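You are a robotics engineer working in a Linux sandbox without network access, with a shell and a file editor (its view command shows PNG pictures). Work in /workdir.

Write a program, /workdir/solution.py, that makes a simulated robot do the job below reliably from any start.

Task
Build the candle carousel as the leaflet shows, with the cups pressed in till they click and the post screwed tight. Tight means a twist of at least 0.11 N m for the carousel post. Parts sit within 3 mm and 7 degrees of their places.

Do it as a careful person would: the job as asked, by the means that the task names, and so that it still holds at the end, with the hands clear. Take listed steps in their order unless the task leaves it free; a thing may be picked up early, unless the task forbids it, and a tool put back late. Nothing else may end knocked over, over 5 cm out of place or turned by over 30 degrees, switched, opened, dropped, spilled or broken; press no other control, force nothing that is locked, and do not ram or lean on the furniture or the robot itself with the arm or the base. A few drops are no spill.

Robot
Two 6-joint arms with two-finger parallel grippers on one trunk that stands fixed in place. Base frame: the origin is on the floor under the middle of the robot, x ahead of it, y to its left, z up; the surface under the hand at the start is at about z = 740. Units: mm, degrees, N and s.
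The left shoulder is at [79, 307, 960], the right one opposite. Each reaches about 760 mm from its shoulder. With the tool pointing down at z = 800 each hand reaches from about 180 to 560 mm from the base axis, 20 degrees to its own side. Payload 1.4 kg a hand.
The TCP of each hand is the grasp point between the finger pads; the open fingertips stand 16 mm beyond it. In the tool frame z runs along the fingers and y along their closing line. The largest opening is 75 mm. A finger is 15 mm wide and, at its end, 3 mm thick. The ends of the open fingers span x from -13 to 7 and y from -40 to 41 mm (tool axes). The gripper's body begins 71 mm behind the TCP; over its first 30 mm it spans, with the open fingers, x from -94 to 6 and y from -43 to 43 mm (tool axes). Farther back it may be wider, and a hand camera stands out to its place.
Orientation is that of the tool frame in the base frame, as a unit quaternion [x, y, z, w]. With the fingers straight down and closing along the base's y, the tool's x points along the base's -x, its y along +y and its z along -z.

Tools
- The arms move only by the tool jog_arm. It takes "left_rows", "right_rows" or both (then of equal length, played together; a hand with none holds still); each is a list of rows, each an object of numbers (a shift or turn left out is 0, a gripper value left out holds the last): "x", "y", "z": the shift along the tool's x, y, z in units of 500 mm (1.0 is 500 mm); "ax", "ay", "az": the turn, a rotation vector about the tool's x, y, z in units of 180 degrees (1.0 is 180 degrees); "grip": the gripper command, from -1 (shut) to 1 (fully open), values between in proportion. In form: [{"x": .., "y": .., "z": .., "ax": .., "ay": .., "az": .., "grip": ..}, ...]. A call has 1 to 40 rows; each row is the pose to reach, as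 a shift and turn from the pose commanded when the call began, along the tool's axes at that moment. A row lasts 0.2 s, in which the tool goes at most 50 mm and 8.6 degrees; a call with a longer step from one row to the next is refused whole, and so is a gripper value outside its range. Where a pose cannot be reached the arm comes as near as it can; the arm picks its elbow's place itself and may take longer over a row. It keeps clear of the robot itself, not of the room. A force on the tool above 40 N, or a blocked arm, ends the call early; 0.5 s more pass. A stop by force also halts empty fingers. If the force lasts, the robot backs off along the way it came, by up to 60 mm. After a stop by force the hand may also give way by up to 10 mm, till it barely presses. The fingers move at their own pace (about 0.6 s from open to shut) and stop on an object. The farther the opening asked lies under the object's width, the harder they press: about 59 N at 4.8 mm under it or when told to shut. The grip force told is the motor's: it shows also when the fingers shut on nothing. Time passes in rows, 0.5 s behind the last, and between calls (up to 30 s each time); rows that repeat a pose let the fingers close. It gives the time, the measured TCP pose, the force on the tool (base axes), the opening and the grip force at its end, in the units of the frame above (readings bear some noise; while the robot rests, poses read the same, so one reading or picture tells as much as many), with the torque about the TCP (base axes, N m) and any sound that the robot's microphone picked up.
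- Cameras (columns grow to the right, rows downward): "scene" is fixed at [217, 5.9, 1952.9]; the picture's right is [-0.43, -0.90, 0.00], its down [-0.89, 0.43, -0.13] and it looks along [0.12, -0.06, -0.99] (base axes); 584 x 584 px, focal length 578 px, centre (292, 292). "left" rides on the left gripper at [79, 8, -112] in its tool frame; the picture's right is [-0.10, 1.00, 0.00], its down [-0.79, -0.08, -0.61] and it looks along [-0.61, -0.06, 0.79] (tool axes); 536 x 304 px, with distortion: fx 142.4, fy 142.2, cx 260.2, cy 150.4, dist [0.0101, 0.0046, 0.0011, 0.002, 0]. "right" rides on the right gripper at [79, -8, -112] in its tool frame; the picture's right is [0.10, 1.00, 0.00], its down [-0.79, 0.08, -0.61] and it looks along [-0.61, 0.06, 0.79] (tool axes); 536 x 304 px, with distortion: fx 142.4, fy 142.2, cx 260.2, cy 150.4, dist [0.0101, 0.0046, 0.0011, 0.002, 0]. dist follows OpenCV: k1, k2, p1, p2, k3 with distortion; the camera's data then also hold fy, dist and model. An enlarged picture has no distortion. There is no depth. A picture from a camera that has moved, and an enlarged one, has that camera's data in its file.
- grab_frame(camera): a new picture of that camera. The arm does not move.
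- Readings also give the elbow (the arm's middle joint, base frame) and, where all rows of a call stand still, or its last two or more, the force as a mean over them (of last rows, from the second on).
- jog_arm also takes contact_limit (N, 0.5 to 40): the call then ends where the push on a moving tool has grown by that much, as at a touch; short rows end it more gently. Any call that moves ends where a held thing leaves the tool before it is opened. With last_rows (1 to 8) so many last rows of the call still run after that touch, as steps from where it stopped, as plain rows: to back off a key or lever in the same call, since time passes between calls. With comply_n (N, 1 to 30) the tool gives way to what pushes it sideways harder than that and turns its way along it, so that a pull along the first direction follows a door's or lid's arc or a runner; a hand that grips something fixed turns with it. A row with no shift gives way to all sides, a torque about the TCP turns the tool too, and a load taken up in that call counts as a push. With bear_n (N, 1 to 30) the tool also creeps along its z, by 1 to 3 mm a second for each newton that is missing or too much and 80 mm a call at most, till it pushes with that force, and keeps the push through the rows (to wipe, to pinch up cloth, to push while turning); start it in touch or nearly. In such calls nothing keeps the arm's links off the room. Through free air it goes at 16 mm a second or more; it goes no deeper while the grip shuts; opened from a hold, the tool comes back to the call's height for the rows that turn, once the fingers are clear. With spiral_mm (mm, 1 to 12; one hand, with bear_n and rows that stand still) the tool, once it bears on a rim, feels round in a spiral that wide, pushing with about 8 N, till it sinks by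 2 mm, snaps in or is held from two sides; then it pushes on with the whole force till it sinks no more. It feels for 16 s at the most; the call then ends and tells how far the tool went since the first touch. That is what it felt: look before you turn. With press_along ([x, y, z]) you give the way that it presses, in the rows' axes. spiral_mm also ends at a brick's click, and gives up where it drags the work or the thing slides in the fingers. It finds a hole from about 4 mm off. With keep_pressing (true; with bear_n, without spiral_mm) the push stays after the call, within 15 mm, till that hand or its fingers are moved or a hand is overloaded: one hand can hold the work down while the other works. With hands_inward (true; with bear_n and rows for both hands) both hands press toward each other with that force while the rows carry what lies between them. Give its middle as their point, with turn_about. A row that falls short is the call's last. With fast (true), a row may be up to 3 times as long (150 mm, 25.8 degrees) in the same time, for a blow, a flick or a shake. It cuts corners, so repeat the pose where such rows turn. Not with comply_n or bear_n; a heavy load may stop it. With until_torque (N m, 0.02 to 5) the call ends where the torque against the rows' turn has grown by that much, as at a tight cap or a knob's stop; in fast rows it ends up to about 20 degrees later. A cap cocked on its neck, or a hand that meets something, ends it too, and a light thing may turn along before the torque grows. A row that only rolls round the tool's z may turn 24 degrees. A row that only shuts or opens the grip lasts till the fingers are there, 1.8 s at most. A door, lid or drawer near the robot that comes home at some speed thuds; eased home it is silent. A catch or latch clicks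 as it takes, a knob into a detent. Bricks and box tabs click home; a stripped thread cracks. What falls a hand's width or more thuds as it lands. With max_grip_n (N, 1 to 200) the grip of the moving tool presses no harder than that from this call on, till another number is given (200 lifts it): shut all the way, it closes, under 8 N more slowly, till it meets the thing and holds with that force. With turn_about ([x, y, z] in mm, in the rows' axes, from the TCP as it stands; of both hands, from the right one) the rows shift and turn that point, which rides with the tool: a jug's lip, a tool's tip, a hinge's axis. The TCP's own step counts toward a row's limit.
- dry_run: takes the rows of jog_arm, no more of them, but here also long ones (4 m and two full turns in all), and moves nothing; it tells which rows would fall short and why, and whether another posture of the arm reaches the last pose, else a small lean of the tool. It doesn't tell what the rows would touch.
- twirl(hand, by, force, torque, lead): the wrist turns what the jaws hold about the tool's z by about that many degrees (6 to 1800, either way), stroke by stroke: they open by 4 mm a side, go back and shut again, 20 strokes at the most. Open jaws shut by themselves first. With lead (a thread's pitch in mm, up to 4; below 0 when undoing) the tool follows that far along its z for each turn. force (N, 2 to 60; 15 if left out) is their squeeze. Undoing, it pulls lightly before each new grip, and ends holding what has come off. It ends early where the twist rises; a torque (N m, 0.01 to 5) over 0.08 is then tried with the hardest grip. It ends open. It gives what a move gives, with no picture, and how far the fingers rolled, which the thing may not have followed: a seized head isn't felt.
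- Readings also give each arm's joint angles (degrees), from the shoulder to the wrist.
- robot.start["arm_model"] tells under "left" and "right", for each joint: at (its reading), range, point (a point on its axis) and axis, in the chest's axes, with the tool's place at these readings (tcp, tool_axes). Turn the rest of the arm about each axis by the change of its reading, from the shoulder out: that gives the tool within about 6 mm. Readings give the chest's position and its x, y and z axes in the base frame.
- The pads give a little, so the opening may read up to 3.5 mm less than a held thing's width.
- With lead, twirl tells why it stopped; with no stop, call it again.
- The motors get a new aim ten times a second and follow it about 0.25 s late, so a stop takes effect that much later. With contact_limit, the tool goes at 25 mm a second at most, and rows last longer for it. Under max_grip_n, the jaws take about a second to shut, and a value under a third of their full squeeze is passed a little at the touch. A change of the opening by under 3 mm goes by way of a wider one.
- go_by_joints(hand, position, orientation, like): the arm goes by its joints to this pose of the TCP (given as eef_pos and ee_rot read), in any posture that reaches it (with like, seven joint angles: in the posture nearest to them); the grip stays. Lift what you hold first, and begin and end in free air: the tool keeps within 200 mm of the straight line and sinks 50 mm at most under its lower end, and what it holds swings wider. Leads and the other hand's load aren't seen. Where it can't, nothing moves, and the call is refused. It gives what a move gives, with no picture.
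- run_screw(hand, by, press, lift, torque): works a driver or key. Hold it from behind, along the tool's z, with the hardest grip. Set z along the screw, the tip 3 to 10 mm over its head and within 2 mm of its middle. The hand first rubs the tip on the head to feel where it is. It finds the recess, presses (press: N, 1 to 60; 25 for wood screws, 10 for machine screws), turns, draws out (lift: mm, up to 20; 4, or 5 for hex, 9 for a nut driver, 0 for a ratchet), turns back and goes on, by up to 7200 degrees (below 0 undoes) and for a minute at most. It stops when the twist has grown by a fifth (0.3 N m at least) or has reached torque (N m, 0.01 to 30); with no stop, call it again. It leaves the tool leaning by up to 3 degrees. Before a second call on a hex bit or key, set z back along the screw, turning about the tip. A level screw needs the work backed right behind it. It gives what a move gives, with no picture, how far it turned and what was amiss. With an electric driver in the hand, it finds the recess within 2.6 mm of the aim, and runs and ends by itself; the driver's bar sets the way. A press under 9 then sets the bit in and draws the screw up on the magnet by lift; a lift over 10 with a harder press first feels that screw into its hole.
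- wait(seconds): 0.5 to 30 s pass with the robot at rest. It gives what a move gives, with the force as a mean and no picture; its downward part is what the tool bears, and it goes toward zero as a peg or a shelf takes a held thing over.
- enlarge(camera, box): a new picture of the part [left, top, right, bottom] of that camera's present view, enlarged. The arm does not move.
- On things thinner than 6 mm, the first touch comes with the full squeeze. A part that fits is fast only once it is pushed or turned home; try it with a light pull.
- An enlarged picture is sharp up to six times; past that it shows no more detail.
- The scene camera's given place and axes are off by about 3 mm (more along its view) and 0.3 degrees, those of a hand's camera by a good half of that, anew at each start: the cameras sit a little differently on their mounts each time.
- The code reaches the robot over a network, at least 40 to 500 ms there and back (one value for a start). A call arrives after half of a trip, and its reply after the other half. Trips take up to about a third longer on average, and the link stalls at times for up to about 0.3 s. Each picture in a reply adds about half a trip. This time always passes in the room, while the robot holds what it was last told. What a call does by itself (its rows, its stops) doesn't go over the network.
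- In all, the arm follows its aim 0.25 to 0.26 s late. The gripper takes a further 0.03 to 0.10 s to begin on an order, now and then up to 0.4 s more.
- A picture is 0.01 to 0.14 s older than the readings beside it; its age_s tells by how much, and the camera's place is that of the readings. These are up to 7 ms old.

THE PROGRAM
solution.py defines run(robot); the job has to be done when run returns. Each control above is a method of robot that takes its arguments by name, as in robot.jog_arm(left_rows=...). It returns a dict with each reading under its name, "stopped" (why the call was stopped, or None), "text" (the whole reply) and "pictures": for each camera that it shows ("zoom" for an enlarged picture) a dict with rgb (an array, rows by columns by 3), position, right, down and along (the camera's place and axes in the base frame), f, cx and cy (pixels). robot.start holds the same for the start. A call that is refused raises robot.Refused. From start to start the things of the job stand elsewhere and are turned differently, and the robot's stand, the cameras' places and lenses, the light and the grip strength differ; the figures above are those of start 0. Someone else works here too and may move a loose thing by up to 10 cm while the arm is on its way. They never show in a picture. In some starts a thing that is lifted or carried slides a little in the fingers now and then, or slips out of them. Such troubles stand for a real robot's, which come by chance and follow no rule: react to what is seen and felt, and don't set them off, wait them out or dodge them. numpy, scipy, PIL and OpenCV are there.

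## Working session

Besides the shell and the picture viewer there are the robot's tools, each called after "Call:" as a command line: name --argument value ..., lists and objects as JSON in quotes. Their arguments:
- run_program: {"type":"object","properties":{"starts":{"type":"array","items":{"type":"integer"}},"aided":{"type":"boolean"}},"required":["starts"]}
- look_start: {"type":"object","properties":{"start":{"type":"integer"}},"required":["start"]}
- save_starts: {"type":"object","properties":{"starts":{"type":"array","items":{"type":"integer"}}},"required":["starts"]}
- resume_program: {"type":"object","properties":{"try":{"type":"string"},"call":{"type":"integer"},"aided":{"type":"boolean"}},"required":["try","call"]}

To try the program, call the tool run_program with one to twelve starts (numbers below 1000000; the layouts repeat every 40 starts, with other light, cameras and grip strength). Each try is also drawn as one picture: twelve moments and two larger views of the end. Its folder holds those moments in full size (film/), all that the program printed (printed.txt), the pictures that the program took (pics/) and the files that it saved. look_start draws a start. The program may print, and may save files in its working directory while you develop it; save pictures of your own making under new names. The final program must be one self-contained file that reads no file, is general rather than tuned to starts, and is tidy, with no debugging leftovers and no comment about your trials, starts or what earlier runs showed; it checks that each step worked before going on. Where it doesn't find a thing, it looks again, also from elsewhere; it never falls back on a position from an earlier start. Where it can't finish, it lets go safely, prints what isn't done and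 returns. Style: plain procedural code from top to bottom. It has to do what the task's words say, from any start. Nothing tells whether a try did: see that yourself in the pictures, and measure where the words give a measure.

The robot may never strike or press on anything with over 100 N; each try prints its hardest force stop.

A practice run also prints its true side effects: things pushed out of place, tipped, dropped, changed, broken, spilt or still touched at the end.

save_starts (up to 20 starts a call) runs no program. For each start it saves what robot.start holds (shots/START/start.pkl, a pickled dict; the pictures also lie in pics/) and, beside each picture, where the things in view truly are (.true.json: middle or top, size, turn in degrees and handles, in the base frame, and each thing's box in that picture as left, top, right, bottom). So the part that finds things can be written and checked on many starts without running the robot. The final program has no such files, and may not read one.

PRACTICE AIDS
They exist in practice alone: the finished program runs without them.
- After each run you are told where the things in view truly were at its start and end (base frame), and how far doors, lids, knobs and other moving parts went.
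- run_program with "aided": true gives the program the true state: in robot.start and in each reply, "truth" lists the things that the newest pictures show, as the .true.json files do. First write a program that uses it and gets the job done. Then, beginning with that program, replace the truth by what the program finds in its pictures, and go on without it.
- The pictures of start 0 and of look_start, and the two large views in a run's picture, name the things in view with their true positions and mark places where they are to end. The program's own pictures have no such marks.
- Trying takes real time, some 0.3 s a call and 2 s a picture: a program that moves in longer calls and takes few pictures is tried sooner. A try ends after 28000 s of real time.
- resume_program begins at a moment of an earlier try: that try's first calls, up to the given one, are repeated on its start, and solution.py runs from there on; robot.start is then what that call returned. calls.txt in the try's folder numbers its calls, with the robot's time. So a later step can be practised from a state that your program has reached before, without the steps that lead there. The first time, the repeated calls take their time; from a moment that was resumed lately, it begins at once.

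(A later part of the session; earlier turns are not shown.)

```bash
cd /workdir && cat src/3_vision.py src/4_arm.py
```

```text
# ---------------------------------------------------------------- pictures

# Log red/green, log blue/green and log brightness, each against the table's.
COLOURS = {"table": (0.0, 0.0, -0.1), "dark": (0.19, -0.2, -0.6), "white": (0.21, -0.27, 0.35),
           "wood": (0.34, -0.5, 0.3), "brown": (0.44, -0.44, -0.15), "brass": (0.43, -1.05, -0.1),
           "red": (1.05, -0.12, -0.3)}
GREY = np.array([0.18, -0.19])
GRIPPER_BODY = [slab((-94, 6), (-62, 62), (-101, -55)), lathe((32, -160), (32, -101)) - [44, 0, 0]]


def colour_shares(camera, rgb):
    """For each pixel, how likely it is to show each of the colours."""
    log = np.log(cv2.GaussianBlur(rgb.astype(np.float32), (0, 0), 0.8) + 6)
    tone = np.dstack([log[..., 0] - log[..., 1], log[..., 2] - log[..., 1], log.mean(2)])
    blue = tone[..., 1] - tone[..., 0] > 0.22
    if blue.mean() > 0.1 or ("table tone", camera) not in state:
        state["table tone", camera] = np.median(tone[blue], 0)
    tone -= state["table tone", camera]
    likelihood = {"steel": 0.0}
    for colour, (red, blue, light) in COLOURS.items():
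        way = np.array([red, blue]) - GREY
        strength = norm(way)
        way /= strength
        spread = 0.03 + 0.2 * strength, 0.025 + 0.06 * strength, 0.45
        a, b = tone[..., 0] - red, tone[..., 1] - blue
        distance = ((a * way[0] + b * way[1]) / spread[0]) ** 2 + ((b * way[0] - a * way[1]) / spread[1]) ** 2
        distance += ((tone[..., 2] - light) / spread[2]) ** 2
        likelihood[colour] = (1 + distance / 8) ** -5.5 / np.prod(spread)
    total = sum(likelihood.values())
    shares = {colour: (value / total).astype(np.float32) for colour, value in likelihood.items()}
    shares["steel"] = shares["dark"] + shares["white"]
    return shares


def camera_pose(raw):
    axes = Rotation.from_matrix(np.column_stack([raw["right"], raw["down"], raw["along"]]))
    return pose_of(axes.as_matrix(), raw["position"])


def project(picture, points):
    seen = put(inv(picture["eye"]), points)
    return seen[..., :2] / np.maximum(seen[..., 2:], 5.0) * picture["f"] + picture["centre"]


def on_level(picture, pixel, height):
    """Where the ray through a pixel meets a level plane."""
    ray = picture["eye"][:3, :3] @ np.r_[(pixel - picture["centre"]) / picture["f"], 1]
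    return picture["eye"][:3, 3] + ray * (height - picture["eye"][2, 3]) / min(ray[2], -0.02)


def pixel_size(picture, point):
    return max(put(inv(picture["eye"]), [point])[0, 2], 20.0) / picture["f"]


def fill(canvas, pixels, value):
    outline = cv2.convexHull(np.round(np.clip(pixels - 0.5, -4000, 4000) * 8).astype(np.int32))
    cv2.fillConvexPoly(canvas, outline, value, cv2.LINE_8, 3)


def develop(camera, raw):
    """Prepare an enlarged picture: the camera's true pose, the colours and what the robot hides."""
    picture = dict(eye=camera_pose(raw), f=raw["f"], centre=np.array([raw["cx"], raw["cy"]]), screens=[],
                   shares=colour_shares(camera, raw["rgb"]), hidden=np.zeros(raw["rgb"].shape[:2], np.uint8),
                   lab=cv2.GaussianBlur(cv2.cvtColor(raw["rgb"].astype(np.float32) / 255, cv2.COLOR_RGB2Lab),
                                        (0, 0), 0.8))
    if camera in HANDS:
        arm = state[camera]
        picture["joints"] = joints_for(camera, shift(*arm["root"]) @ picture["eye"] @ inv(arm["told mount"]))
        picture["tool"] = tool_at(camera, picture["joints"] + arm["offsets"])
        picture["eye"] = picture["tool"] @ arm["mount"]
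        for corners in [solid[0] for solid in finger_solids(opening_of(camera))] + GRIPPER_BODY:
            corners = put(picture["tool"], corners)
            picture["screens"].append(ConvexHull(corners).equations)
            fill(picture["hidden"], project(picture, corners), 1)
    shelf = SHELF["point"][SHELF["solid"] == 0] - [SHELF_MARGIN, 0, 0]
    picture["screens"].append(ConvexHull(shelf).equations)
    shelf = shelf[put(inv(picture["eye"]), shelf)[:, 2] > 20]
    if len(shelf):
        fill(picture["hidden"], project(picture, shelf), 1)
    return picture


def snap(camera, points, margin=8.0):
    """An enlarged picture that takes in the given points."""
    native = state["robot"].start["pictures"][camera]
    eye = tool_of(camera) @ state[camera]["mount"] if camera in HANDS else camera_pose(native)
    view = dict(eye=eye, f=native["f"], centre=np.array([native["cx"], native["cy"]]))
    size = np.array(native["rgb"].shape[1::-1], float)
    pixels = np.clip(project(view, points), 0, size)
    half = np.ptp(pixels, axis=0) / 2 + margin / pixel_size(view, np.mean(points, 0))
    half = size / 2 * np.clip(np.max(2 * half / size), 1 / 6, 0.8)
    middle = np.clip((pixels.min(0) + pixels.max(0)) / 2, half, size - half)
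    box = [round(float(value), 1) for value in (*(middle - half), *(middle + half))]
    return develop(camera, state["robot"].enlarge(camera=camera, box=box)["pictures"]["zoom"])


# ---------------------------------------------------------------- fitting a model to the edges in a picture

def behind(planes, eye, points, grow):
    """Which points a convex solid, grown a little, hides from the eye."""
    height = points @ planes[:, :3].T + planes[:, 3] - grow
    rate = (eye - points) @ planes[:, :3].T
    cross = -height / np.where(abs(rate) < 1e-9, 1e-9, rate)
    return np.min(np.where(rate >= 0, cross, 1), -1) > np.max(np.where(rate < 0, cross, 0), -1) + 1e-4


def visible_edges(model, pose, picture, around):
    """The model's edge points that the picture shows, which of them are outline, and the outline's share in view."""
    eye = picture["eye"][:3, 3]
    own_eye = put(inv(pose), [eye])[0]
    front = [np.sum((own_eye - model["point"]) * model[face], 1) > 0 for face in ("first", "second")]
    outline = front[0] != front[1]
    crease = (np.sum(model["first"] * model["second"], 1) < 0.8) | (model["solid"] < 0)
    index = np.flatnonzero(outline | front[0] & crease)
    for number, planes in enumerate(model["planes"]):
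        own = np.maximum(model["solid"][index], 0) == number
        index = index[own | ~behind(planes, own_eye, model["point"][index], -0.05)]
    whole = outline[index].sum()
    pixels = project(picture, put(pose, model["point"][index]))
    index = index[np.all((pixels > 3) & (pixels < np.array(picture["hidden"].shape[::-1]) - 3), 1)]
    for planes in picture["screens"]:
        index = index[~behind(planes, eye, put(pose, model["point"][index]), 1.0)]
    ray = put(pose, [model["middle"]])[0] - eye
    for thing in around:
        other, way = MODELS[thing["kind"]], middle_of(thing) - eye
        if norm(way - ray * np.clip(way @ ray / (ray @ ray), 0, 1)) < other["radius"] + model["radius"]:
            into = inv(thing["pose"])
            for planes in other["planes"]:
                index = index[~behind(planes, put(into, [eye])[0], put(into @ pose, model["point"][index]), 0.5)]
    return index, outline[index], outline[index].sum() / max(whole, 1)


def find_edges(model, pose, picture, index, outline, reach):
    """Look across each edge point for the picture's edge: how far off it lies (mm), and how clear it is."""
    points = put(pose, model["point"][index])
    sight = points - picture["eye"][:3, 3]
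    across = np.cross(model["along"][index] @ pose[:3, :3].T, sight)
    across /= norm(across, axis=1, keepdims=True) + 1e-9
    outward = (model["first"] + model["second"])[index] @ pose[:3, :3].T
    across *= np.where(np.sum(across * outward, 1) < 0, -1, 1)[:, None]
    pixels = project(picture, points)
    normal = project(picture, points + model["along"][index] @ pose[:3, :3].T * 0.01) - pixels
    normal = normal[:, ::-1] * [1, -1] / (norm(normal, axis=1, keepdims=True) + 1e-12)
    per_mm = np.sum((project(picture, points + across * 0.01) - pixels) * normal, 1) * 100
    normal *= np.sign(per_mm)[:, None]
    steps = np.arange(-np.ceil(reach) - 2, np.ceil(reach) + 2.1, 0.5)
    lines = (pixels[:, None] + normal[:, None] * steps[:, None] - 0.5).astype(np.float32)

    def sample(image):
        return cv2.remap(image, lines, None, cv2.INTER_LINEAR, borderMode=cv2.BORDER_REPLICATE)

    lab = sample(picture["lab"])
    slope = norm(lab[:, 2:] - lab[:, :-2], axis=2)
    before, here, after = slope[:, 2:-4], slope[:, 3:-3], slope[:, 4:-2]
    clear = np.minimum(here / 6, 1) * (here >= before) * (here >= after)
    colours = np.array([colour for _, colour in model["solids"]])[model["solid"][index]]
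    for colour in set(colours):
        own, rows = sample(picture["shares"][colour]), outline & (colours == colour)
        clear[rows] *= np.minimum((0.2 + own[rows, :-8]) * (1.4 - own[rows, 8:]), 1)
    hole = model["solid"][index] < 0
    inward = np.sum(across * (model["along"][index] @ turn(Z, 90)[:3, :3].T @ pose[:3, :3].T), 1)
    darker = (lab[:, :-8, 0] - lab[:, 8:, 0]) * np.sign(inward)[:, None]
    clear[hole] *= np.clip(darker[hole] / 8, 0, 1)
    best = np.argmax(clear * np.exp(-(steps[4:-4] / reach) ** 2), 1)
    before, here, after, clear = (a[np.arange(len(best)), best] for a in (before, here, after, clear))
    offset = steps[4:-4][best] + np.clip(0.25 * (before - after) / np.minimum(before - 2 * here + after, -1e-6), -1, 1)
    return points, across, offset / np.maximum(abs(per_mm), 1e-6), clear


def fit(model, guess, picture, spread, reach, around=(), axes=None, prior=None):
    """Move a model onto its edges in the picture, from up to reach mm off; gives its pose and a quality of 0 to 1.

    The spread tells how far it may shift along and turn about the given axes, away from the prior pose.
    """
    prior = guess if prior is None else prior
    middle = put(guess, [model["middle"]])[0]
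    axes = shift(*middle) if axes is None else axes
    pixel = pixel_size(picture, middle)
    lever = np.eye(6)
    lever[:3, 3:] = np.radians(np.cross(axes[:3, 3] - guess[:3, 3], np.eye(3)))
    to_axes = np.kron(np.eye(2), axes[:3, :3].T) @ lever / np.array(spread, float)[:, None]
    firm = to_axes.T @ to_axes
    pose, quality = guess, 0.0
    for search in np.r_[np.geomspace(max(reach / pixel, 2.5), 2.5, 6), 2.0, 2.0]:
        index, outline, share = visible_edges(model, pose, picture, around)
        if outline.sum() < 8:
            return pose, 0.0
        points, across, offset, clear = find_edges(model, pose, picture, index, outline, search)
        jacobian = np.c_[across, np.radians(np.cross(points - pose[:3, 3], across))]
        back = np.r_[prior[:3, 3] - pose[:3, 3], as_step(prior @ inv(pose))[3:]]
        noise = np.hypot(0.15, 0.2 * search * pixel)
        trust = clear * model["length"][index] / 4 * np.where(outline | (model["solid"][index] < 0), 1, 0.3)
        step = np.zeros(6)
        for width in (3, 2, 1.5, 1.5):
            weight = trust / noise ** 2 / (1 + ((offset - jacobian @ step) / (width * noise)) ** 2) ** 2
            step = np.linalg.solve(jacobian.T @ (jacobian * weight[:, None]) + firm,
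                                   jacobian.T @ (weight * offset) + firm @ back)
        pose = pose_of(from_step(step)[:3, :3] @ pose[:3, :3], pose[:3, 3] + step[:3])
        hit = np.minimum(clear * 3, 1) * (abs(offset - jacobian @ step) < max(0.9 * pixel, 0.45))
        counted = model["length"][index] * (outline | (model["solid"][index] < 0))
        quality = hit @ counted / counted.sum() * min(1.0, share / 0.25)
    return pose, quality


# ---------------------------------------------------------------- searching a picture for a shape

def match(model, poses, picture, reach, around=()):
    """Slide each of the poses level by up to reach mm, to where its colours fit best; best poses first."""
    middles = put(poses, [model["middle"]])[:, 0]
    pixel = pixel_size(picture, middles.mean(0))
    shrink = max(1.0, model["radius"] / pixel / 28)
    corners = project(picture, put(poses, model["corners"])) / shrink
    border = int(np.ceil(reach / pixel / shrink))
    low = np.floor(corners.min((0, 1))) - 3
    size = (np.ceil(corners.max((0, 1))) + 3 - low).astype(int)
    if size.max() > 400:
        return []
    warp = np.c_[np.eye(2) / shrink, border - low + 0.5 / shrink - 0.5]
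    hidden = picture["hidden"].copy()
    colours = sorted({colour for _, colour in model["solids"]})
    for thing in around:
        for points, colour in MODELS[thing["kind"]]["solids"]:
            if colour in colours and thing["kind"] != "leaflet":
                fill(hidden, project(picture, put(thing["pose"], points)), 1)

    def window(image):
        image = cv2.GaussianBlur(image * (1 - hidden), (0, 0), 0.4 * shrink)
        return cv2.warpAffine(image, warp, tuple(size + 2 * border))

    shares = picture["shares"]
    own = sum(shares[colour] for colour in colours if colour != "steel")
    gains = [window(shares[colour] - 0.3 - 0.7 * shares["table"]) for colour in colours] + [window(-0.7 * own)]
    gains += [window(0.3 - own)] if len(model["holes"]) else []
    ends = np.cumsum([len(points) for points, _ in model["solids"]])[:-1]
    found = []
    for pose, middle, pixels in zip(poses, middles, corners - low):
        labels = np.zeros(size[::-1], np.uint8)
        depths = [norm(put(pose, points).mean(0) - picture["eye"][:3, 3]) for points, _ in model["solids"]]
        pieces = np.split(pixels, ends)
        for k in np.argsort(depths)[::-1]:
            fill(labels, pieces[k], 1 + colours.index(model["solids"][k][1]))
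        labels[(cv2.dilate(labels, np.ones((5, 5))) > 0) & (labels == 0)] = len(colours) + 1
        if pose[:3, 2] @ (picture["eye"][:3, 3] - middle) > 0:
            for hole in model["holes"]:
                fill(labels, project(picture, put(pose, hole[-1])) / shrink - low, len(colours) + 2)
        score = sum(cv2.matchTemplate(gain, (labels == 1 + k).astype(np.float32), cv2.TM_CCORR)
                    for k, gain in enumerate(gains))
        _, best, _, place = cv2.minMaxLoc(score)
        pixel_found = project(picture, [middle])[0] + (np.array(place) - border) * shrink
        found.append((best, shift(*(on_level(picture, pixel_found, middle[2]) - middle)) @ pose))
    return [pose for _, pose in sorted(found, key=lambda entry: -entry[0])]


def patches(picture, colour, height, least_area):
    """The patches of one colour on the table that no known thing explains, as pixel count and place."""
    hidden = picture["hidden"].copy()
    for thing in things:
        for points, _ in MODELS[thing["kind"]]["solids"]:
            fill(hidden, project(picture, put(thing["pose"], points)), 1)
    mask = (picture["shares"][colour] > 0.5) & (cv2.dilate(hidden, np.ones((5, 5))) == 0)
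    mask = cv2.morphologyEx(mask.astype(np.uint8), cv2.MORPH_OPEN, np.ones((3, 3)))
    _, _, stats, centres = cv2.connectedComponentsWithStats(mask)
    found = []
    for pixels, centre in zip(stats[1:, cv2.CC_STAT_AREA], centres[1:]):
        place = on_level(picture, centre + 0.5, TABLE + height)
        on_table = np.all((place[:2] > state["table"][0]) & (place[:2] < state["table"][1]))
        if on_table and pixels * pixel_size(picture, place) ** 2 > least_area:
< truncated 20 characters >pend((pixels, place))
    return found


# ---------------------------------------------------------------- moving an arm

FRICTION = np.array([0.13, 0.25, 0.2, 0.2, 0.17, 0.2])      # how far each joint stays behind its command
STIFFNESS = np.array([80.0, 80, 80, 11, 10, 10])            # N m per radian
ARM_FLEX = 0.2                                              # mm per N that the readings do not show
FULL_OPENING = 75.0


def call(control, **arguments):
    state["reading"] = getattr(state["robot"], control)(**arguments)
    state["clicks"] += any(sound in state["reading"]["text"].partition("heard:")[2] for sound in ("snap", "click"))
    return state["reading"]


def joints_of(hand):
    return np.delete(state["reading"][hand + "_joint angles"], 2) + state[hand]["offsets"]


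def tool_of(hand):
    return tool_at(hand, joints_of(hand))


def opening_of(hand):
    return state["reading"][hand + "_grip_width"]


def row_of(pose):
    step = as_step(pose)
    return dict(zip(("x", "y", "z", "ax", "ay", "az"), map(float, np.r_[step[:3] / 500, step[3:] / 180])))


def subdivide(hand, path, millimetres, degrees):
    """Cut a path of joint angles into steps in which the tool goes no farther than this."""
    fine = [np.asarray(path[0])]
    for start, end in zip(path, path[1:]):
        tools = tool_at(hand, np.linspace(start, end, 9))
        steps = inv(tools[:-1]) @ tools[1:]
        angles = Rotation.from_matrix(steps[:, :3, :3]).magnitude()
        count = 8 * max(norm(steps[:, :3, 3], axis=1).max() / millimetres, np.degrees(angles.max()) / degrees)
        fine += list(np.linspace(start, end, int(count) + 2)[1:])
    return np.array(fine)


def give(hand, joints, force):
    """How far the soft joints must be sent beyond a posture, to press straight down with the fingertips."""
    nudged = tool_at(hand, joints[..., None, :] + np.vstack([np.zeros(6), np.eye(6) * 0.01]))
    heights = put(nudged, [(0, 0, 10)])[..., 0, 2] / 1000
    return np.degrees(force * (heights[..., :1] - heights[..., 1:]) / np.radians(0.01) / STIFFNESS)


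def aim_of(hand):
    """The posture that the next move starts from: in free air the measured one, in touch the one last aimed at."""
    return joints_of(hand) if state[hand]["force"] is None else state[hand]["aim"]


def follow(hand, path, pace=35.0, force=None, **options):
    """Drive through these joint angles, making up for the joints' friction; in touch, press down with a force."""
    arm = state[hand]
    path = subdivide(hand, [aim_of(hand), *path], pace, min(6.5, pace))
    pushes = give(hand, path, force or 0.0)
    ramp = int(np.ceil(abs((force or 0.0) - (arm["force"] or 0.0)) / 2))
    pushes = np.vstack([np.linspace(arm["push"], pushes[0], ramp + 1), pushes[1:]])
    path = np.vstack([np.tile(path[0], (ramp, 1)), path])
    for first in range(0, len(path) - 1, 36):
        origin = inv(tool_at(hand, path[first] - arm["offsets"] + arm["slack"] + arm["push"]))
        rows = []
        for k in range(first + 1, min(first + 37, len(path))):
            slack = np.clip(arm["slack"] + 3 * (path[k] - path[k - 1]), -FRICTION, FRICTION)
            rows.append(row_of(origin @ tool_at(hand, path[k] - arm["offsets"] + slack + pushes[k])))
            arm.update(aim=path[k], slack=slack, push=pushes[k], force=force)
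        if call("jog_arm", **{hand + "_rows": rows + rows[-1:]}, **options)["stopped"]:
            arm.update(slack=np.zeros(6), push=np.zeros(6), force=None)
            return state["reading"]["stopped"]
    return None


def line_to(hand, goal):
    """The joint angles along a straight move of the tool."""
    start = tool_at(hand, aim_of(hand))
    step = as_step(inv(start) @ goal)
    count = int(max(norm(step[:3]) / 8, norm(step[3:]) / 4)) + 1
    return joints_for(hand, np.array([start @ from_step(step * (k + 1) / count) for k in range(count)]))


def reachable(hand, joints):
    if not np.all(joint_room(hand, joints) > 0):
        raise Trouble(f"the work is out of the {hand} arm's reach")
    return joints


def drive(hand, path, pace, force=None):
    stopped = follow(hand, path, pace, force)
    if stopped:
        raise Trouble(f"the {hand} arm was stopped: {stopped}")


def move(hand, goal, pace=12.0, force=None):
    drive(hand, reachable(hand, line_to(hand, goal)), pace, force)


def settle(hand, goal, within, blocked=6.0):
    """Move straight, then correct by the readings; if the hand stays far behind, something is in its way."""
    for _ in range(3):
        move(hand, goal)
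        miss = norm((tool_of(hand) - goal)[:3, 3] * [1, 1, 0.6])
        if miss > blocked:
            state[hand]["force"] = 0.0
            relax(hand)
            raise Trouble(f"something is in the way of the {hand} hand")
        if miss < within:
            return


def relax(hand):
    """Take the push off the hand, leaving it where it has got to."""
    if state[hand]["force"] is not None:
        follow(hand, [joints_of(hand)], 12.0)


def set_fingers(hand, opening, squeeze=200):
    grip = float(np.clip(2 * opening / FULL_OPENING - 1, -1, 1))
    call("jog_arm", **{hand + "_rows": [dict(grip=grip)]}, max_grip_n=squeeze)
    return opening_of(hand)


# ---------------------------------------------------------------- keeping clear

SHELF_MARGIN = 12.0     # how far the arm's own control keeps from the front of the shelf that carries the arms
SHELF = MODELS["shelf"] = make_model(
    [(slab((-80, 160 + SHELF_MARGIN), (-430, 430), (812, 877)), "dark"), (lathe((45, 877), (45, 1500), count=12), "dark")]
    + [(lathe((58, 877), (58, 1015), count=12) + [60, y, 0], "dark") for y in (-300, 300)], step=30)
FOREARM_BALLS = np.array([(0, 0, 0, 48)] + [(x, 0, ELBOW_OFFSET, 42) for x in (20, 70, 120, 170, 210)], float)
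WRIST_BALLS = np.array([(0, -22, 0, 44), (0, 22, 0, 44), (25, 0, 55, 46), (WRIST, 0, 55, 40), (WRIST, 0, 0, 40)]
                       + [(WRIST + x, y, 80, 22) for x, y, _ in ring(19, count=6)], float)
BODY_BALLS = np.array([(x, y, -80, 16) for x in (-72, -44, -16) for y in (-33, -11, 11, 33)]
                      + [(x, y, z, 7.5) for x in (-88, -1) for y in np.linspace(-39, 39, 8) for z in (-64, -78)]
                      + [(-78, y, -100, 16) for y in (-10, 10)] + [(-44, 0, z, 33) for z in (-110, -138)], float)
CAMERA_BALLS = np.array([(x, 0, -122, 6) for x in range(-5, 70, 12)] + [(86, 0, -122, 11)], float)


def finger_balls(opening):
    """Balls (x, y, z, radius) that fill the fingers, in the tool frame."""
    balls = []
    for z in (14.8, 12.5, 10, 7, 4, 0, -4, -9, -15, -22, -30, -40, -50, -60):
        back = np.interp(z, (-57, -45, -12, 14, 16), (-90, -64, -30, -8, -6))
        inner, outer = np.interp(z, (-60, -12, 14), (2.3, 0.7, 0.25)), np.interp(z, (-60, -12, 15), (27, 7.4, 2.7))
        radius = (outer - inner) / 2
        for x in np.linspace(back + radius, 6.3 - radius, 2 + int((6.3 - back - 2 * radius) / max(4, 1.7 * radius))):
            balls += [(x, side * (opening / 2 + inner + radius), z, radius) for side in (-1, 1)]
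    return np.array(balls)


def hand_balls(hand, opening):
    """The whole hand, thickened the more the farther from the fingertips."""
    balls = np.vstack([finger_balls(opening), BODY_BALLS, CAMERA_BALLS + [0, 8 * SIDE[hand], 0, 0]])
    balls[:, 3] += np.interp(norm(balls[:, :3] - [0, 0, 14], axis=1), (0, 60, 160), (0, 1.8, 10))
    return balls


def part_balls(kind, in_hand):
    points = MODELS[kind]["point"]
    points = put(in_hand, points[np.unique(np.round(points / 5), axis=0, return_index=True)[1]])
    return np.c_[points, np.ones(len(points))]


def centres_of(frames, balls):
    """Where the balls' centres lie with each of the frames; the array runs over frames, axes and balls."""
    return (frames[..., :3, :].reshape(-1, 4) @ np.c_[balls[:, :3], np.ones(len(balls))].T).reshape(-1, 3, len(balls))


def arm_balls(hand, joints, carried):
    """Centres and radii of the balls that fill forearm, wrist and what the wrist carries."""
    _, fore, wrist, tool = links(hand, joints)
    groups = (fore, FOREARM_BALLS), (wrist, WRIST_BALLS), (tool, carried)
    return np.concatenate([centres_of(*group) for group in groups], 2), np.concatenate([balls[:, 3] for _, balls in groups])


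def model_gaps(centres, radii, obstacles, far=25.0):
    """For each set of balls, its gap to the nearest of the obstacles (model, pose), as far as this matters."""
    gaps = np.full(len(centres), float(far))
    lows, highs = centres - (radii + far), centres + (radii + far)
    set_low, set_high, ball_low, ball_high = lows.min(2), highs.max(2), lows.min(0).T, highs.max(0).T
    for model, pose in obstacles:
        for (corners, _), planes in zip(model["solids"], model["planes"]):
            corners = put(pose, corners)
            low, high = corners.min(0), corners.max(0)
            balls = np.flatnonzero(np.all((ball_high > low) & (ball_low < high), 1))
            if len(balls):
                sets = np.flatnonzero(np.all((set_high > low) & (set_low < high), 1))
                near = abs(centres[sets][:, :, balls] - (low + high)[:, None] / 2) - (high - low)[:, None] / 2
                row, ball = np.nonzero(near.max(1) < radii[balls] + far)
                row, ball, planes = sets[row], balls[ball], planes @ inv(pose)
                np.minimum.at(gaps, row, np.max(planes[:, :3] @ centres[row, :, ball].T + planes[:, 3:], 0) - radii[ball])
    return gaps


def placed(some_things):
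    return [(MODELS[thing["kind"]], thing["pose"]) for thing in some_things]


def other_hand(hand):
    return HANDS[1 - HANDS.index(hand)]


def parked(hand):
    return joints_for(hand, shift(300, 390 * SIDE[hand], 1060) @ pointing(20 * SIDE[hand], 20))


def gaps_at(hand, joints, carried, around, other_joints=None, far=25.0):
    """For each posture, the arm's gap to things, wall and robot, and its height over the table."""
    centres, radii = arm_balls(hand, joints, carried)
    heights = np.min(centres[:, Z] - radii, 1) - state["floor"]
    shelf = model_gaps(centres, radii, [(SHELF, np.eye(4))], far)
    gaps = np.min([model_gaps(centres, radii, placed(around), far), np.maximum(shelf, shelf / 5),
                   state["wall"] - np.max(centres[:, Y] + radii, 1)], 0)
    centres, radii = centres[:, :, radii > 14], radii[radii > 14]
    other = other_hand(hand)
    other_joints = parked(other) if other_joints is None else other_joints
    other_centres, other_radii = arm_balls(other, other_joints, hand_balls(other, FULL_OPENING))
    low, high = (centres - radii).min(2), (centres + radii).max(2)
    for centre, radius in zip(other_centres[0].T[other_radii > 14], other_radii[other_radii > 14] + 30):
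        sets = np.flatnonzero(np.maximum(low - centre, centre - high).max(1) < radius + far)
        gaps[sets] = np.minimum(gaps[sets], np.min(norm(centres[sets] - centre[:, None], axis=1) - radii, 1) - radius)
    upper = links(hand, joints)[0]
    own = centres[:, :, len(FOREARM_BALLS):] - upper[:, :3, 3:]
    own -= upper[:, :3, 2:3] * np.clip(np.sum(own * upper[:, :3, 2:3], 1, keepdims=True), 0, UPPER_ARM)
    gaps = np.minimum(gaps, np.min(norm(own, axis=1) - radii[len(FOREARM_BALLS):], 1) - 45)
    return np.c_[gaps, heights]


def carried_by(hand):
    arm = state[hand]
    load = [part_balls(rider["kind"], arm["in hand"] @ inv(arm["load"]["pose"]) @ rider["pose"])
            for rider in (with_riders(arm["load"]) if arm["load"] else [])]
    return np.vstack([hand_balls(hand, opening_of(hand))] + load)


def joint_room(hand, joints):
    """How many degrees a posture is from the nearest joint limit or the stretched elbow."""
    told = joints - state[hand]["offsets"]
    room = np.minimum(told - JOINT_LOW, JOINT_HIGH - told).min(-1)
    return np.nan_to_num(np.minimum(room, 0.55 * (told[..., 2] - 27)), nan=-1.0)


def route(hand, goal):
    """A path of joint angles through free air to the goal posture; where none has wide gaps, narrower ones will do."""
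    start, carried, around = joints_of(hand), carried_by(hand), apart_from(state[hand]["load"])
    ends, other_joints = np.array([start, goal]), joints_of(other_hand(hand))
    end_tools, end_gaps = tool_at(hand, ends), gaps_at(hand, ends, carried, around, other_joints)

    def clear(joints, caution=1.0):
        """Close to an end that is tight itself, less is asked for."""
        away = np.maximum(norm(tool_at(hand, joints)[:, None, :3, 3] - end_tools[:, :3, 3], axis=2) - 12, 0)
        wanted = np.min(end_gaps - 1.5 / caution + caution * away[..., None] * [0.12, 0.4], 1)
        wanted = np.minimum(wanted, caution * np.array([16, 60]))
        return np.all(gaps_at(hand, joints, carried, around, other_joints, 17) >= wanted, 1)

    if clear(subdivide(hand, ends, 8, 3)).all():
        return [goal]
    sideways = shift(*np.vstack([np.zeros(3), ring(50, count=6)]).T)[:, None, None]
    rises = sideways @ shift(z=np.array([10.0, 30, 60, 110, 170, 240]))[:, None] @ end_tools
    backs = end_tools @ shift(z=-np.array([30.0, 70, 130]))[:, None]
    nodes = np.vstack([joints_for(hand, rises[0]).reshape(-1, 6), joints_for(hand, backs).reshape(-1, 6)])
    for count, scatter, caution in ((40, 10, 1), (120, 18, 1), (150, 14, 0.6), (300, 25, 0.35)):
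        between = start + dice.uniform(-0.1, 1.1, (count, 1)) * (goal - start)
        nodes = np.vstack([nodes, between + dice.normal([0, -scatter, -scatter / 2, 0, 0, 0], scatter, (count, 6))])
        nodes = np.vstack([nodes, joints_for(hand, rises[1:]).reshape(-1, 6)]) if count == 120 else nodes
        points = nodes[joint_room(hand, nodes) > 2]
        points = np.vstack([ends, points[clear(points, caution)] if len(points) else points])
        lengths = norm((points[:, None] - points) * [1, 1, 0.8, 0.5, 0.5, 0.4], axis=2) + 5
        lengths += lengths ** 2 / (200 * caution ** 2) * (count > 40)
        checked = set()
        while len(checked) < 2 * count:
            before = dijkstra(lengths, indices=0, return_predecessors=True)[1]
            if before[1] < 0:
                break
            chain = [1]
            while chain[0] != 0:
                chain.insert(0, before[chain[0]])
            for edge in zip(chain, chain[1:]):
                if edge not in checked:
                    checked.add(edge)
                    if not clear(subdivide(hand, points[list(edge)], 8, 3), caution).all():
                        lengths[edge] = lengths[edge[::-1]] = np.inf
                        break
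            else:
                log('route', count, len(chain)) if count > 40 else 0  # DEV
                return list(points[chain[1:]])
    raise Trouble(f"no free way for the {hand} arm")


def travel(hand, goal):
    """Take the arm through free air to the goal posture."""
    drive(hand, route(hand, reachable(hand, goal)), 35.0 if state[hand]["load"] is None else 25.0)


def park(hand):
    if norm(joints_of(hand) - parked(hand)) > 12:
        travel(hand, parked(hand))
```

```bash
cd /workdir && cat src/5_survey.py
```

```text
# ---------------------------------------------------------------- finding the things

def resting(height, pitch=0.0, roll=0.0):
    return shift(z=TABLE + height) @ turn(Y, pitch) @ turn(X, roll)


ALL_ROUND = np.arange(0.0, 360, 12)
# How each kind can lie on the table, the likeliest way first, and the turns that look different.
RESTING = {
    "base": [(resting(BASE_HEIGHT), np.arange(0.0, 90, 7.5))],
    "full rack": [(resting(0), np.arange(0.0, 360, 6))],
    "candle rack": [(resting(0), np.arange(0.0, 360, 6))],
    "vane rack": [(resting(0), np.arange(0.0, 180, 4))],
    "hub": [(resting(17), np.arange(0.0, 60, 7.5)), (resting(26.4, 143), ALL_ROUND[::2])],
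    "cup": [(resting(12), [0]), (resting(16, 180), [0]), (resting(13.3, 45.5), ALL_ROUND[::2]),
            (resting(16.1, 116), ALL_ROUND[::2])],
    "candle": [(resting(6.5, 90), ALL_ROUND), (resting(0), [0])],
    "post": [(resting(10, 90), np.arange(0.0, 360, 6)), (resting(0), [0])],
    "vane": [(resting(*way), ALL_ROUND) for way in ((6.2, -4.2, -76.9), (7, -8.3, 90), (18.5, 6.7, 144.5), (26, 0, 0),
                                                    (11.5, 11, 10), (12, -20, -35), (22, 15, -70), (7, -8.3, -90))],
}
# The colour that gives each kind away, its height, its least area, how far it may lie from the middle,
# and how well the model must fit for a find.
CLUES = {"base": ("brown", 20, 7000, 45, 0.5), "hub": ("brown", 20, 1500, 25, 0.55), "cup": ("brass", 15, 150, 18, 0.55),
         "candle": ("red", 8, 150, 25, 0.68), "post": ("wood", 10, 1000, 50, 0.68), "vane": ("steel", 15, 130, 32, 0.7),
         **dict.fromkeys(("full rack", "candle rack", "vane rack"), ("wood", 25, 2500, 90, 0.55))}
TOPS = {"base": 0, "hub": 0, "vane rack": 25.6, "candle rack": 27.6}     # what a part may have fallen onto
GOOD_FIT = 0.5      # enough where a thing is expected


def corners_of(thing):
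    return put(thing["pose"], MODELS[thing["kind"]]["corners"])


def resting_ways(kind, picture, place, around, reach):
    """How a thing that shows near a place may lie: only vanes and what has fallen lie in more than one way."""
    if kind not in state["fallen"]:
        return RESTING[kind] if kind == "vane" else RESTING[kind][:1]
    levels = [TABLE]
    for thing in around:
        if thing["kind"] in TOPS:
            level = thing["pose"][2, 3] + TOPS[thing["kind"]]
            spot = on_level(picture, project(picture, [place])[0], level)
            levels += [level] if model_gaps(spot[None, :, None], np.zeros(1), placed([thing]), reach)[0] < reach else []
    return [(shift(z=level - TABLE) @ rest, yaws) for level in levels for rest, yaws in RESTING[kind]]


def mistaken(kind, pose, picture, around):
    """Whether a find is only another part of its kind that sits in its rack or in the carousel."""
    middle = put(pose, [MODELS[kind]["middle"]])
    pixel, slack = tuple(project(picture, middle)[0]), 10 / pixel_size(picture, middle[0])
    outlines = [cv2.convexHull(project(picture, corners_of(thing)).astype(np.float32))
                for thing in around if thing["kind"] == kind and thing["on"]]
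    return any(cv2.pointPolygonTest(outline, pixel, True) > -slack for outline in outlines)


def recognise(kind, picture, place, around, reach=None, ways=None):
    """The pose and quality of the best fitting thing of this kind near a place.

    A disc that fits only fairly may be turned wrongly, and a rod may be off along its length.
    """
    model, best = MODELS[kind], (None, 0.0)
    for rank, (rest, yaws) in enumerate(ways or resting_ways(kind, picture, place, around, 20)):
        turns = turn(Z, np.array(yaws, float))
        middles = put(turns @ rest, [model["middle"]])[:, 0]
        poses = shift(*(on_level(picture, project(picture, [place])[0], middles[0, 2]) - middles).T) @ turns @ rest
        loose = (3, 1.5, 1.5) if tilt_of(rest) < 1 and kind != "base" else (8, 6, 6)
        spread, search = (15, 15, *loose, 15), 2.5 + model["radius"] / 12
        for guess in match(model, poses, picture, reach or CLUES[kind][3], around)[:2]:
            pose, quality = fit(model, guess, picture, spread, search, around)
            disc, rod = kind in ("base", "hub") and tilt_of(pose) < 15, kind in ("post", "candle") and tilt_of(pose) > 50
            if (disc or rod) and 0.3 - 0.1 * rod < quality < 0.85:
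                changes = turns if disc else shift(z=model["radius"] * np.linspace(-1.2, 1.2, 17))
                pose, quality = max((fit(model, changed, picture, spread, search / (1 + disc), around)
                                     for changed in pose @ changes), key=lambda result: result[1])
            if quality - 0.05 * (rank > 0) > best[1] and not mistaken(kind, pose, picture, around):
                best = pose, quality - 0.05 * (rank > 0)
        if best[1] > 0.85:
            break
    return best


def collect(kind, count, pictures):
    """Add things of one kind that the pictures show, the best seen first, till there are this many."""
    colour, height, area, _, sure = CLUES[kind]
    clues = [(pixels, place, picture) for picture in pictures for pixels, place in patches(picture, colour, height, area)]
    found = []
    for _, place, picture in sorted(clues, key=lambda clue: -clue[0])[:40]:
        if all(norm(place - seen) > 22 or merit < 0.55 for merit, _, seen in found):
            pose, quality = recognise(kind, picture, place, things)
            if quality > sure:
                found.append((quality - 0.25 * pixel_size(picture, place), pose, place))
    model = MODELS[kind]
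    for _, pose, _ in sorted(found, key=lambda entry: -entry[0]):
        middle = put(pose, [model["middle"]])[0]
        apart = all(norm(middle - middle_of(thing)) > 25 for thing in all_of(kind))
        if apart and len(all_of(kind)) < count:
            add_thing(kind, pose)
    return len(all_of(kind)) == count


def screened(thing, eyes):
    """For each of the eyes, the share of a thing that the robot or other things hide."""
    points = MODELS[thing["kind"]]["point"]
    points = put(thing["pose"], points[np.linspace(0, len(points) - 1, 11).astype(int)])
    near = [other for other in apart_from(thing) if norm((middle_of(other) - middle_of(thing))[:2]) < 220]
    return np.mean(np.any([behind(planes @ inv(pose), eyes[:, None], points, 3.0)
                           for model, pose in placed(near) + [(SHELF, np.eye(4))] for planes in model["planes"]], 0), 1)


def viewpoint(hand, point, distance, unlike=(), slant=0.0, thing=None):
    """The cost and posture for seeing a point from above at this slant, and otherwise than from the given postures."""
    bearing = np.degrees(np.arctan2(*(point - arm_root(hand)[:3, 3])[1::-1]))
    swing, tilt, off_axis, farther = grid(np.arange(-90, 91, 22.5), np.arange(-40, 69, 6), (10, 17, 24),
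                                          (1, 1.1, 1.25, 1.45, 1.7, 2.2, 3))
    tools = pointing(bearing + swing, tilt)
    sight = (tools @ turn(Y, -off_axis))[:, :3, 2]
    eyes = point - sight * (distance * farther)[:, None]
    tools[:, :3, 3] = eyes - put(tools, [state[hand]["mount"][:3, 3]])[:, 0]
    joints = joints_for(hand, tools)
    cost = abs(np.degrees(np.arccos(-sight[:, 2])) - slant) + 50 * (farther - 1) + 0.15 * abs(swing) + 0.2 * off_axis
    for posture in unlike:
        cost += 80 * np.exp(-(norm(joints - posture, axis=1) / 70) ** 2)
    usable, best = np.flatnonzero(joint_room(hand, joints) > 4), (np.inf, np.full(6, np.nan))
    for some in np.array_split(usable[np.argsort(cost[usable])], 1 + len(usable) // 100):
        if len(some) and cost[some[0]] < best[0]:
            gaps = gaps_at(hand, joints[some], carried_by(hand), apart_from(state[hand]["load"]))
            total = np.where(np.all(gaps > [20, 60 if state["floor"] == TABLE else 0], 1), cost[some], np.inf)
            total += 150 * screened(thing, eyes[some]) if thing else 0
            best = (total.min(), joints[some[total.argmin()]]) if total.min() < best[0] else best
    return best


def go_to(hand, joints):
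    park(other_hand(hand))
    travel(hand, joints)
    return joints


def look_at(hand, point, distance, unlike=()):
    return go_to(hand, viewpoint(hand, point, distance, unlike)[1])


def table_pictures(round_number):
    """Pictures that cover the table; each round looks from other places."""
    pictures = []
    for hand in HANDS:
        for x in (230, 400, 570):
            spot = np.array([x, 280 * SIDE[hand], TABLE]) + (dice.uniform(-70, 70, 3) * [1, 1.5, 0] if round_number else 0)
            seen = state.setdefault(("seen from", hand, x), [])
            seen.append(look_at(hand, spot, 340, seen[-2:]))
            pictures += [snap(hand, spot + slab((-110, 160), ys, [0])) for ys in ((-400, 30), (-30, 400))]
    return pictures


def map_table(pictures):
    """Find the table's edges, the wall beside it and the leaflet on it, from where the table's colour shows."""
    xs, ys = np.arange(60.0, 1040, 4), np.arange(-900.0, 800, 4)
    cells = np.column_stack(grid(xs, ys, [TABLE]))
    blue = np.zeros((len(xs), len(ys)), np.float32)
    for picture in pictures:
        pixels = project(picture, cells).reshape(len(xs), len(ys), 2).astype(np.float32)
        blue = np.maximum(blue, cv2.remap(picture["shares"]["table"] * (1 - picture["hidden"]), pixels, None,
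                                          cv2.INTER_LINEAR))
    across, along = ys[(blue > 0.6).sum(0) > 35], xs[(blue > 0.6).sum(1) > 50]
    state["table"] = np.array([[min(along.min(), 170), across.min()], [along.max() + 100, across.max()]])
    state["table seen"] = np.array([[along.min(), across.min()], [along.max(), across.max()]])
    state["wall"] = across.max() + 100
    foot = np.ones((21, 121), np.float32)
    foot[10:, 8:-8] = -1
    best = []
    for yaw in np.arange(-12.0, 13, 2):
        canvas = cv2.warpAffine(np.pad(foot, ((15, 15), (0, 0))), cv2.getRotationMatrix2D((60, 25), yaw, 1), (121, 51))
        _, score, _, (column, row) = cv2.minMaxLoc(cv2.matchTemplate(blue - 0.5, canvas, cv2.TM_CCORR)[100:])
        best.append((score, xs[100 + row + 25] - 6, ys[column + 60], yaw))
    _, x, y, yaw = max(best)
    add_thing("leaflet", shift(x, y, TABLE) @ turn(Z, yaw))


def find_all(wanted, pictures):
    """Collect the wanted numbers of things; while some are missing, look again from elsewhere."""
    for round_number in range(1, 5):
        if all([len(all_of(kind)) == count or collect(kind, count, pictures) for kind, count in wanted.items()]):
            return True
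        if round_number < 4:
            pictures += table_pictures(round_number)
            pictures += [snap("scene", slab((x, x + 330), (y, y + 330), [TABLE])) for x in (150, 450)
                         for y in (-690, -380, -70, 240)] if round_number == 2 else []
    return False


# ---------------------------------------------------------------- calibration

def set_up(robot):
    state.clear()
    things.clear()
    state.update(robot=robot, reading=robot.start, wall=560.0, sightings=[], fallen=set(),
                 clicks=0, table=np.array([[90.0, -850], [1000, 700]]))
    state.update({"carried for": [], "hub turns": 0, "step": None, "part": None, "last trouble": "not all parts were found"})
    for hand in HANDS:
        arm = state[hand] = dict(offsets=np.zeros(6), root=np.zeros(3), slack=np.zeros(6), push=np.zeros(6), force=None,
                                 load=None, top=None, barred=[])
        arm["mount"] = arm["told mount"] = inv(tool_of(hand)) @ camera_pose(robot.start["pictures"][hand])


def calibrate_camera(hand):
    """Find where the camera really sits on the hand, from how it sees the fingertips."""
    picture = snap(hand, put(tool_of(hand), slab((-30, 6), (-48, 48), (-20, 16))))
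    picture["screens"] = []
    model = make_model(finger_solids(opening_of(hand))[:2], step=0.8)
    guesses = picture["tool"] @ shift(*grid((-2.5, 2.5), (-2.5, 2.5), [0]))
    pose, quality = max((fit(model, guess, picture, (3, 3, 3, 0.02, 0.02, 0.02), 4, prior=picture["tool"])
                         for guess in guesses), key=lambda result: result[1])
    if quality > 0.4:
        state[hand]["mount"] = inv(pose) @ picture["eye"]
    return quality > 0.4


def solve_offsets(base):
    """Choose the offsets of the arms' joints and roots so that all sightings agree on a base that lies level.

    Someone may have moved the base between two sightings; that is assumed if it explains them far better.
    """
    hands, joints, seen = map(np.array, zip(*state["sightings"]))

    def sighted(values):
        tools = np.empty_like(seen)
        for hand, own in zip(HANDS, values[:18].reshape(2, 9)):
            tools[hands == hand] = shift(*own[6:] - state[hand]["root"]) @ tool_at(hand, joints[hands == hand] + own[:6])
        return tools @ seen

    def bases(values):
        x, y, yaw = values[18:].reshape(2, 3).T
        return shift(x, y, TABLE + BASE_HEIGHT) @ turn(Z, yaw)

    def errors(values, unmoved):
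        error = inv(bases(values))[(np.arange(len(seen)) >= unmoved).astype(int)] @ sighted(values)
        error = error @ turn(Z, -90 * np.round(yaw_of(error) / 90))
        steps = np.c_[error[:, :3, 3], Rotation.from_matrix(error[:, :3, :3]).as_rotvec(degrees=True)]
        return np.r_[3 * np.arcsinh(steps / [3, 3, 3, 1, 1, 1.3]).ravel(),
                     values[:18] / np.tile([1.5, 2, 2, 3, 3, 3, 6, 6, 5], 2)]

    start = np.ravel([np.r_[state[hand]["offsets"], state[hand]["root"]] for hand in HANDS])
    solutions = []
    for unmoved in range(len(seen)):
        ends = sighted(start)[[0, unmoved]]
        solution = least_squares(errors, np.r_[start, np.c_[ends[:, :2, 3], yaw_of(ends)].ravel()], args=(unmoved,),
                                 ftol=1e-4)
        solutions.append((solution.cost + 25 * (unmoved > 0), solution.x))
    values = min(solutions, key=lambda entry: entry[0])[1]
    log('costs', np.array([cost for cost, _ in solutions]).round())  # DEV
    for hand, own in zip(HANDS, values[:18].reshape(2, 9)):
        state[hand].update(offsets=own[:6], root=own[6:])
    base["pose"] = bases(values)[1]


def calibrate_arm(hand, base, distances):
    """Look at the base from several sides and distances, and correct the joints' readings by it."""
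    postures = [joints + state[hand]["offsets"] for side, joints, _ in state["sightings"] if side == hand]
    sighted, reach = 0, 20 if postures else 50
    for distance in distances * 2 + [340] * 2:
        postures.append(look_at(hand, base["pose"][:3, 3], max(distance, 3 * reach), postures))
        picture = snap(hand, corners_of(base), reach)
        pose, quality = recognise("base", picture, middle_of(base), others(base), reach + 25)
        reach = 15 if quality > 0.7 else 110
        if quality > 0.7:
            pose, quality = fit(MODELS["base"], pose, picture, (30, 30, 30, 10, 10, 10), 2, others(base))
            state["sightings"].append((hand, picture["joints"], inv(picture["tool"]) @ pose))
            solve_offsets(base)
            sighted += 1
        if sighted == len(distances):
            return
    if sighted < len(distances) / 2:
        raise Trouble(f"the {hand} camera does not see the base well enough")


def survey():
    """Calibrate both arms and find everything on the table."""
    things.clear()
    state["floor"] = TABLE + 232
    for hand in HANDS:
        follow(hand, [joints_of(hand) - [0, 10, 0, 0, 0, 0]])
    for hand in HANDS:
        park(hand)
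    for hand in HANDS:
        set_fingers(hand, FULL_OPENING)
        for x in (400, 300, 500):
            look_at(hand, np.array([x, 100 * SIDE[hand], TABLE]), 400)
            if calibrate_camera(hand):
                break
        else:
            raise Trouble(f"the {hand} camera does not see the fingers")
    if not find_all({"base": 1}, [snap("right", slab((280, 680), (-300, 200), [TABLE]))]):
        raise Trouble("the base was not found")
    base = all_of("base")[0]
    base["done"] = True
    for hand, distances in (("right", [340, 340, 400]), ("left", [340, 340, 400, 340]), ("right", [340])):
        calibrate_arm(hand, base, distances)
    state["floor"] = TABLE + 212
    pictures = table_pictures(0)
    map_table(pictures)
    find_all({"full rack": 1, "vane rack": 1, "hub": 1, "cup": 4, "vane": 6}, pictures)
    if not all_of("full rack"):
        raise Trouble("the rack with the candles was not found")
    rack = all_of("full rack")[0]
    rack["kind"] = "candle rack"
    for kind, seat in [("post", RACKED_POST)] + [("candle", seat) for seat in RACKED_CANDLES]:
        add_thing(kind, rack["pose"] @ seat, rack)
    state["floor"] = TABLE
    for hand in HANDS[::-1]:
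        calibrate_arm(hand, base, [220, 220, 260])
```

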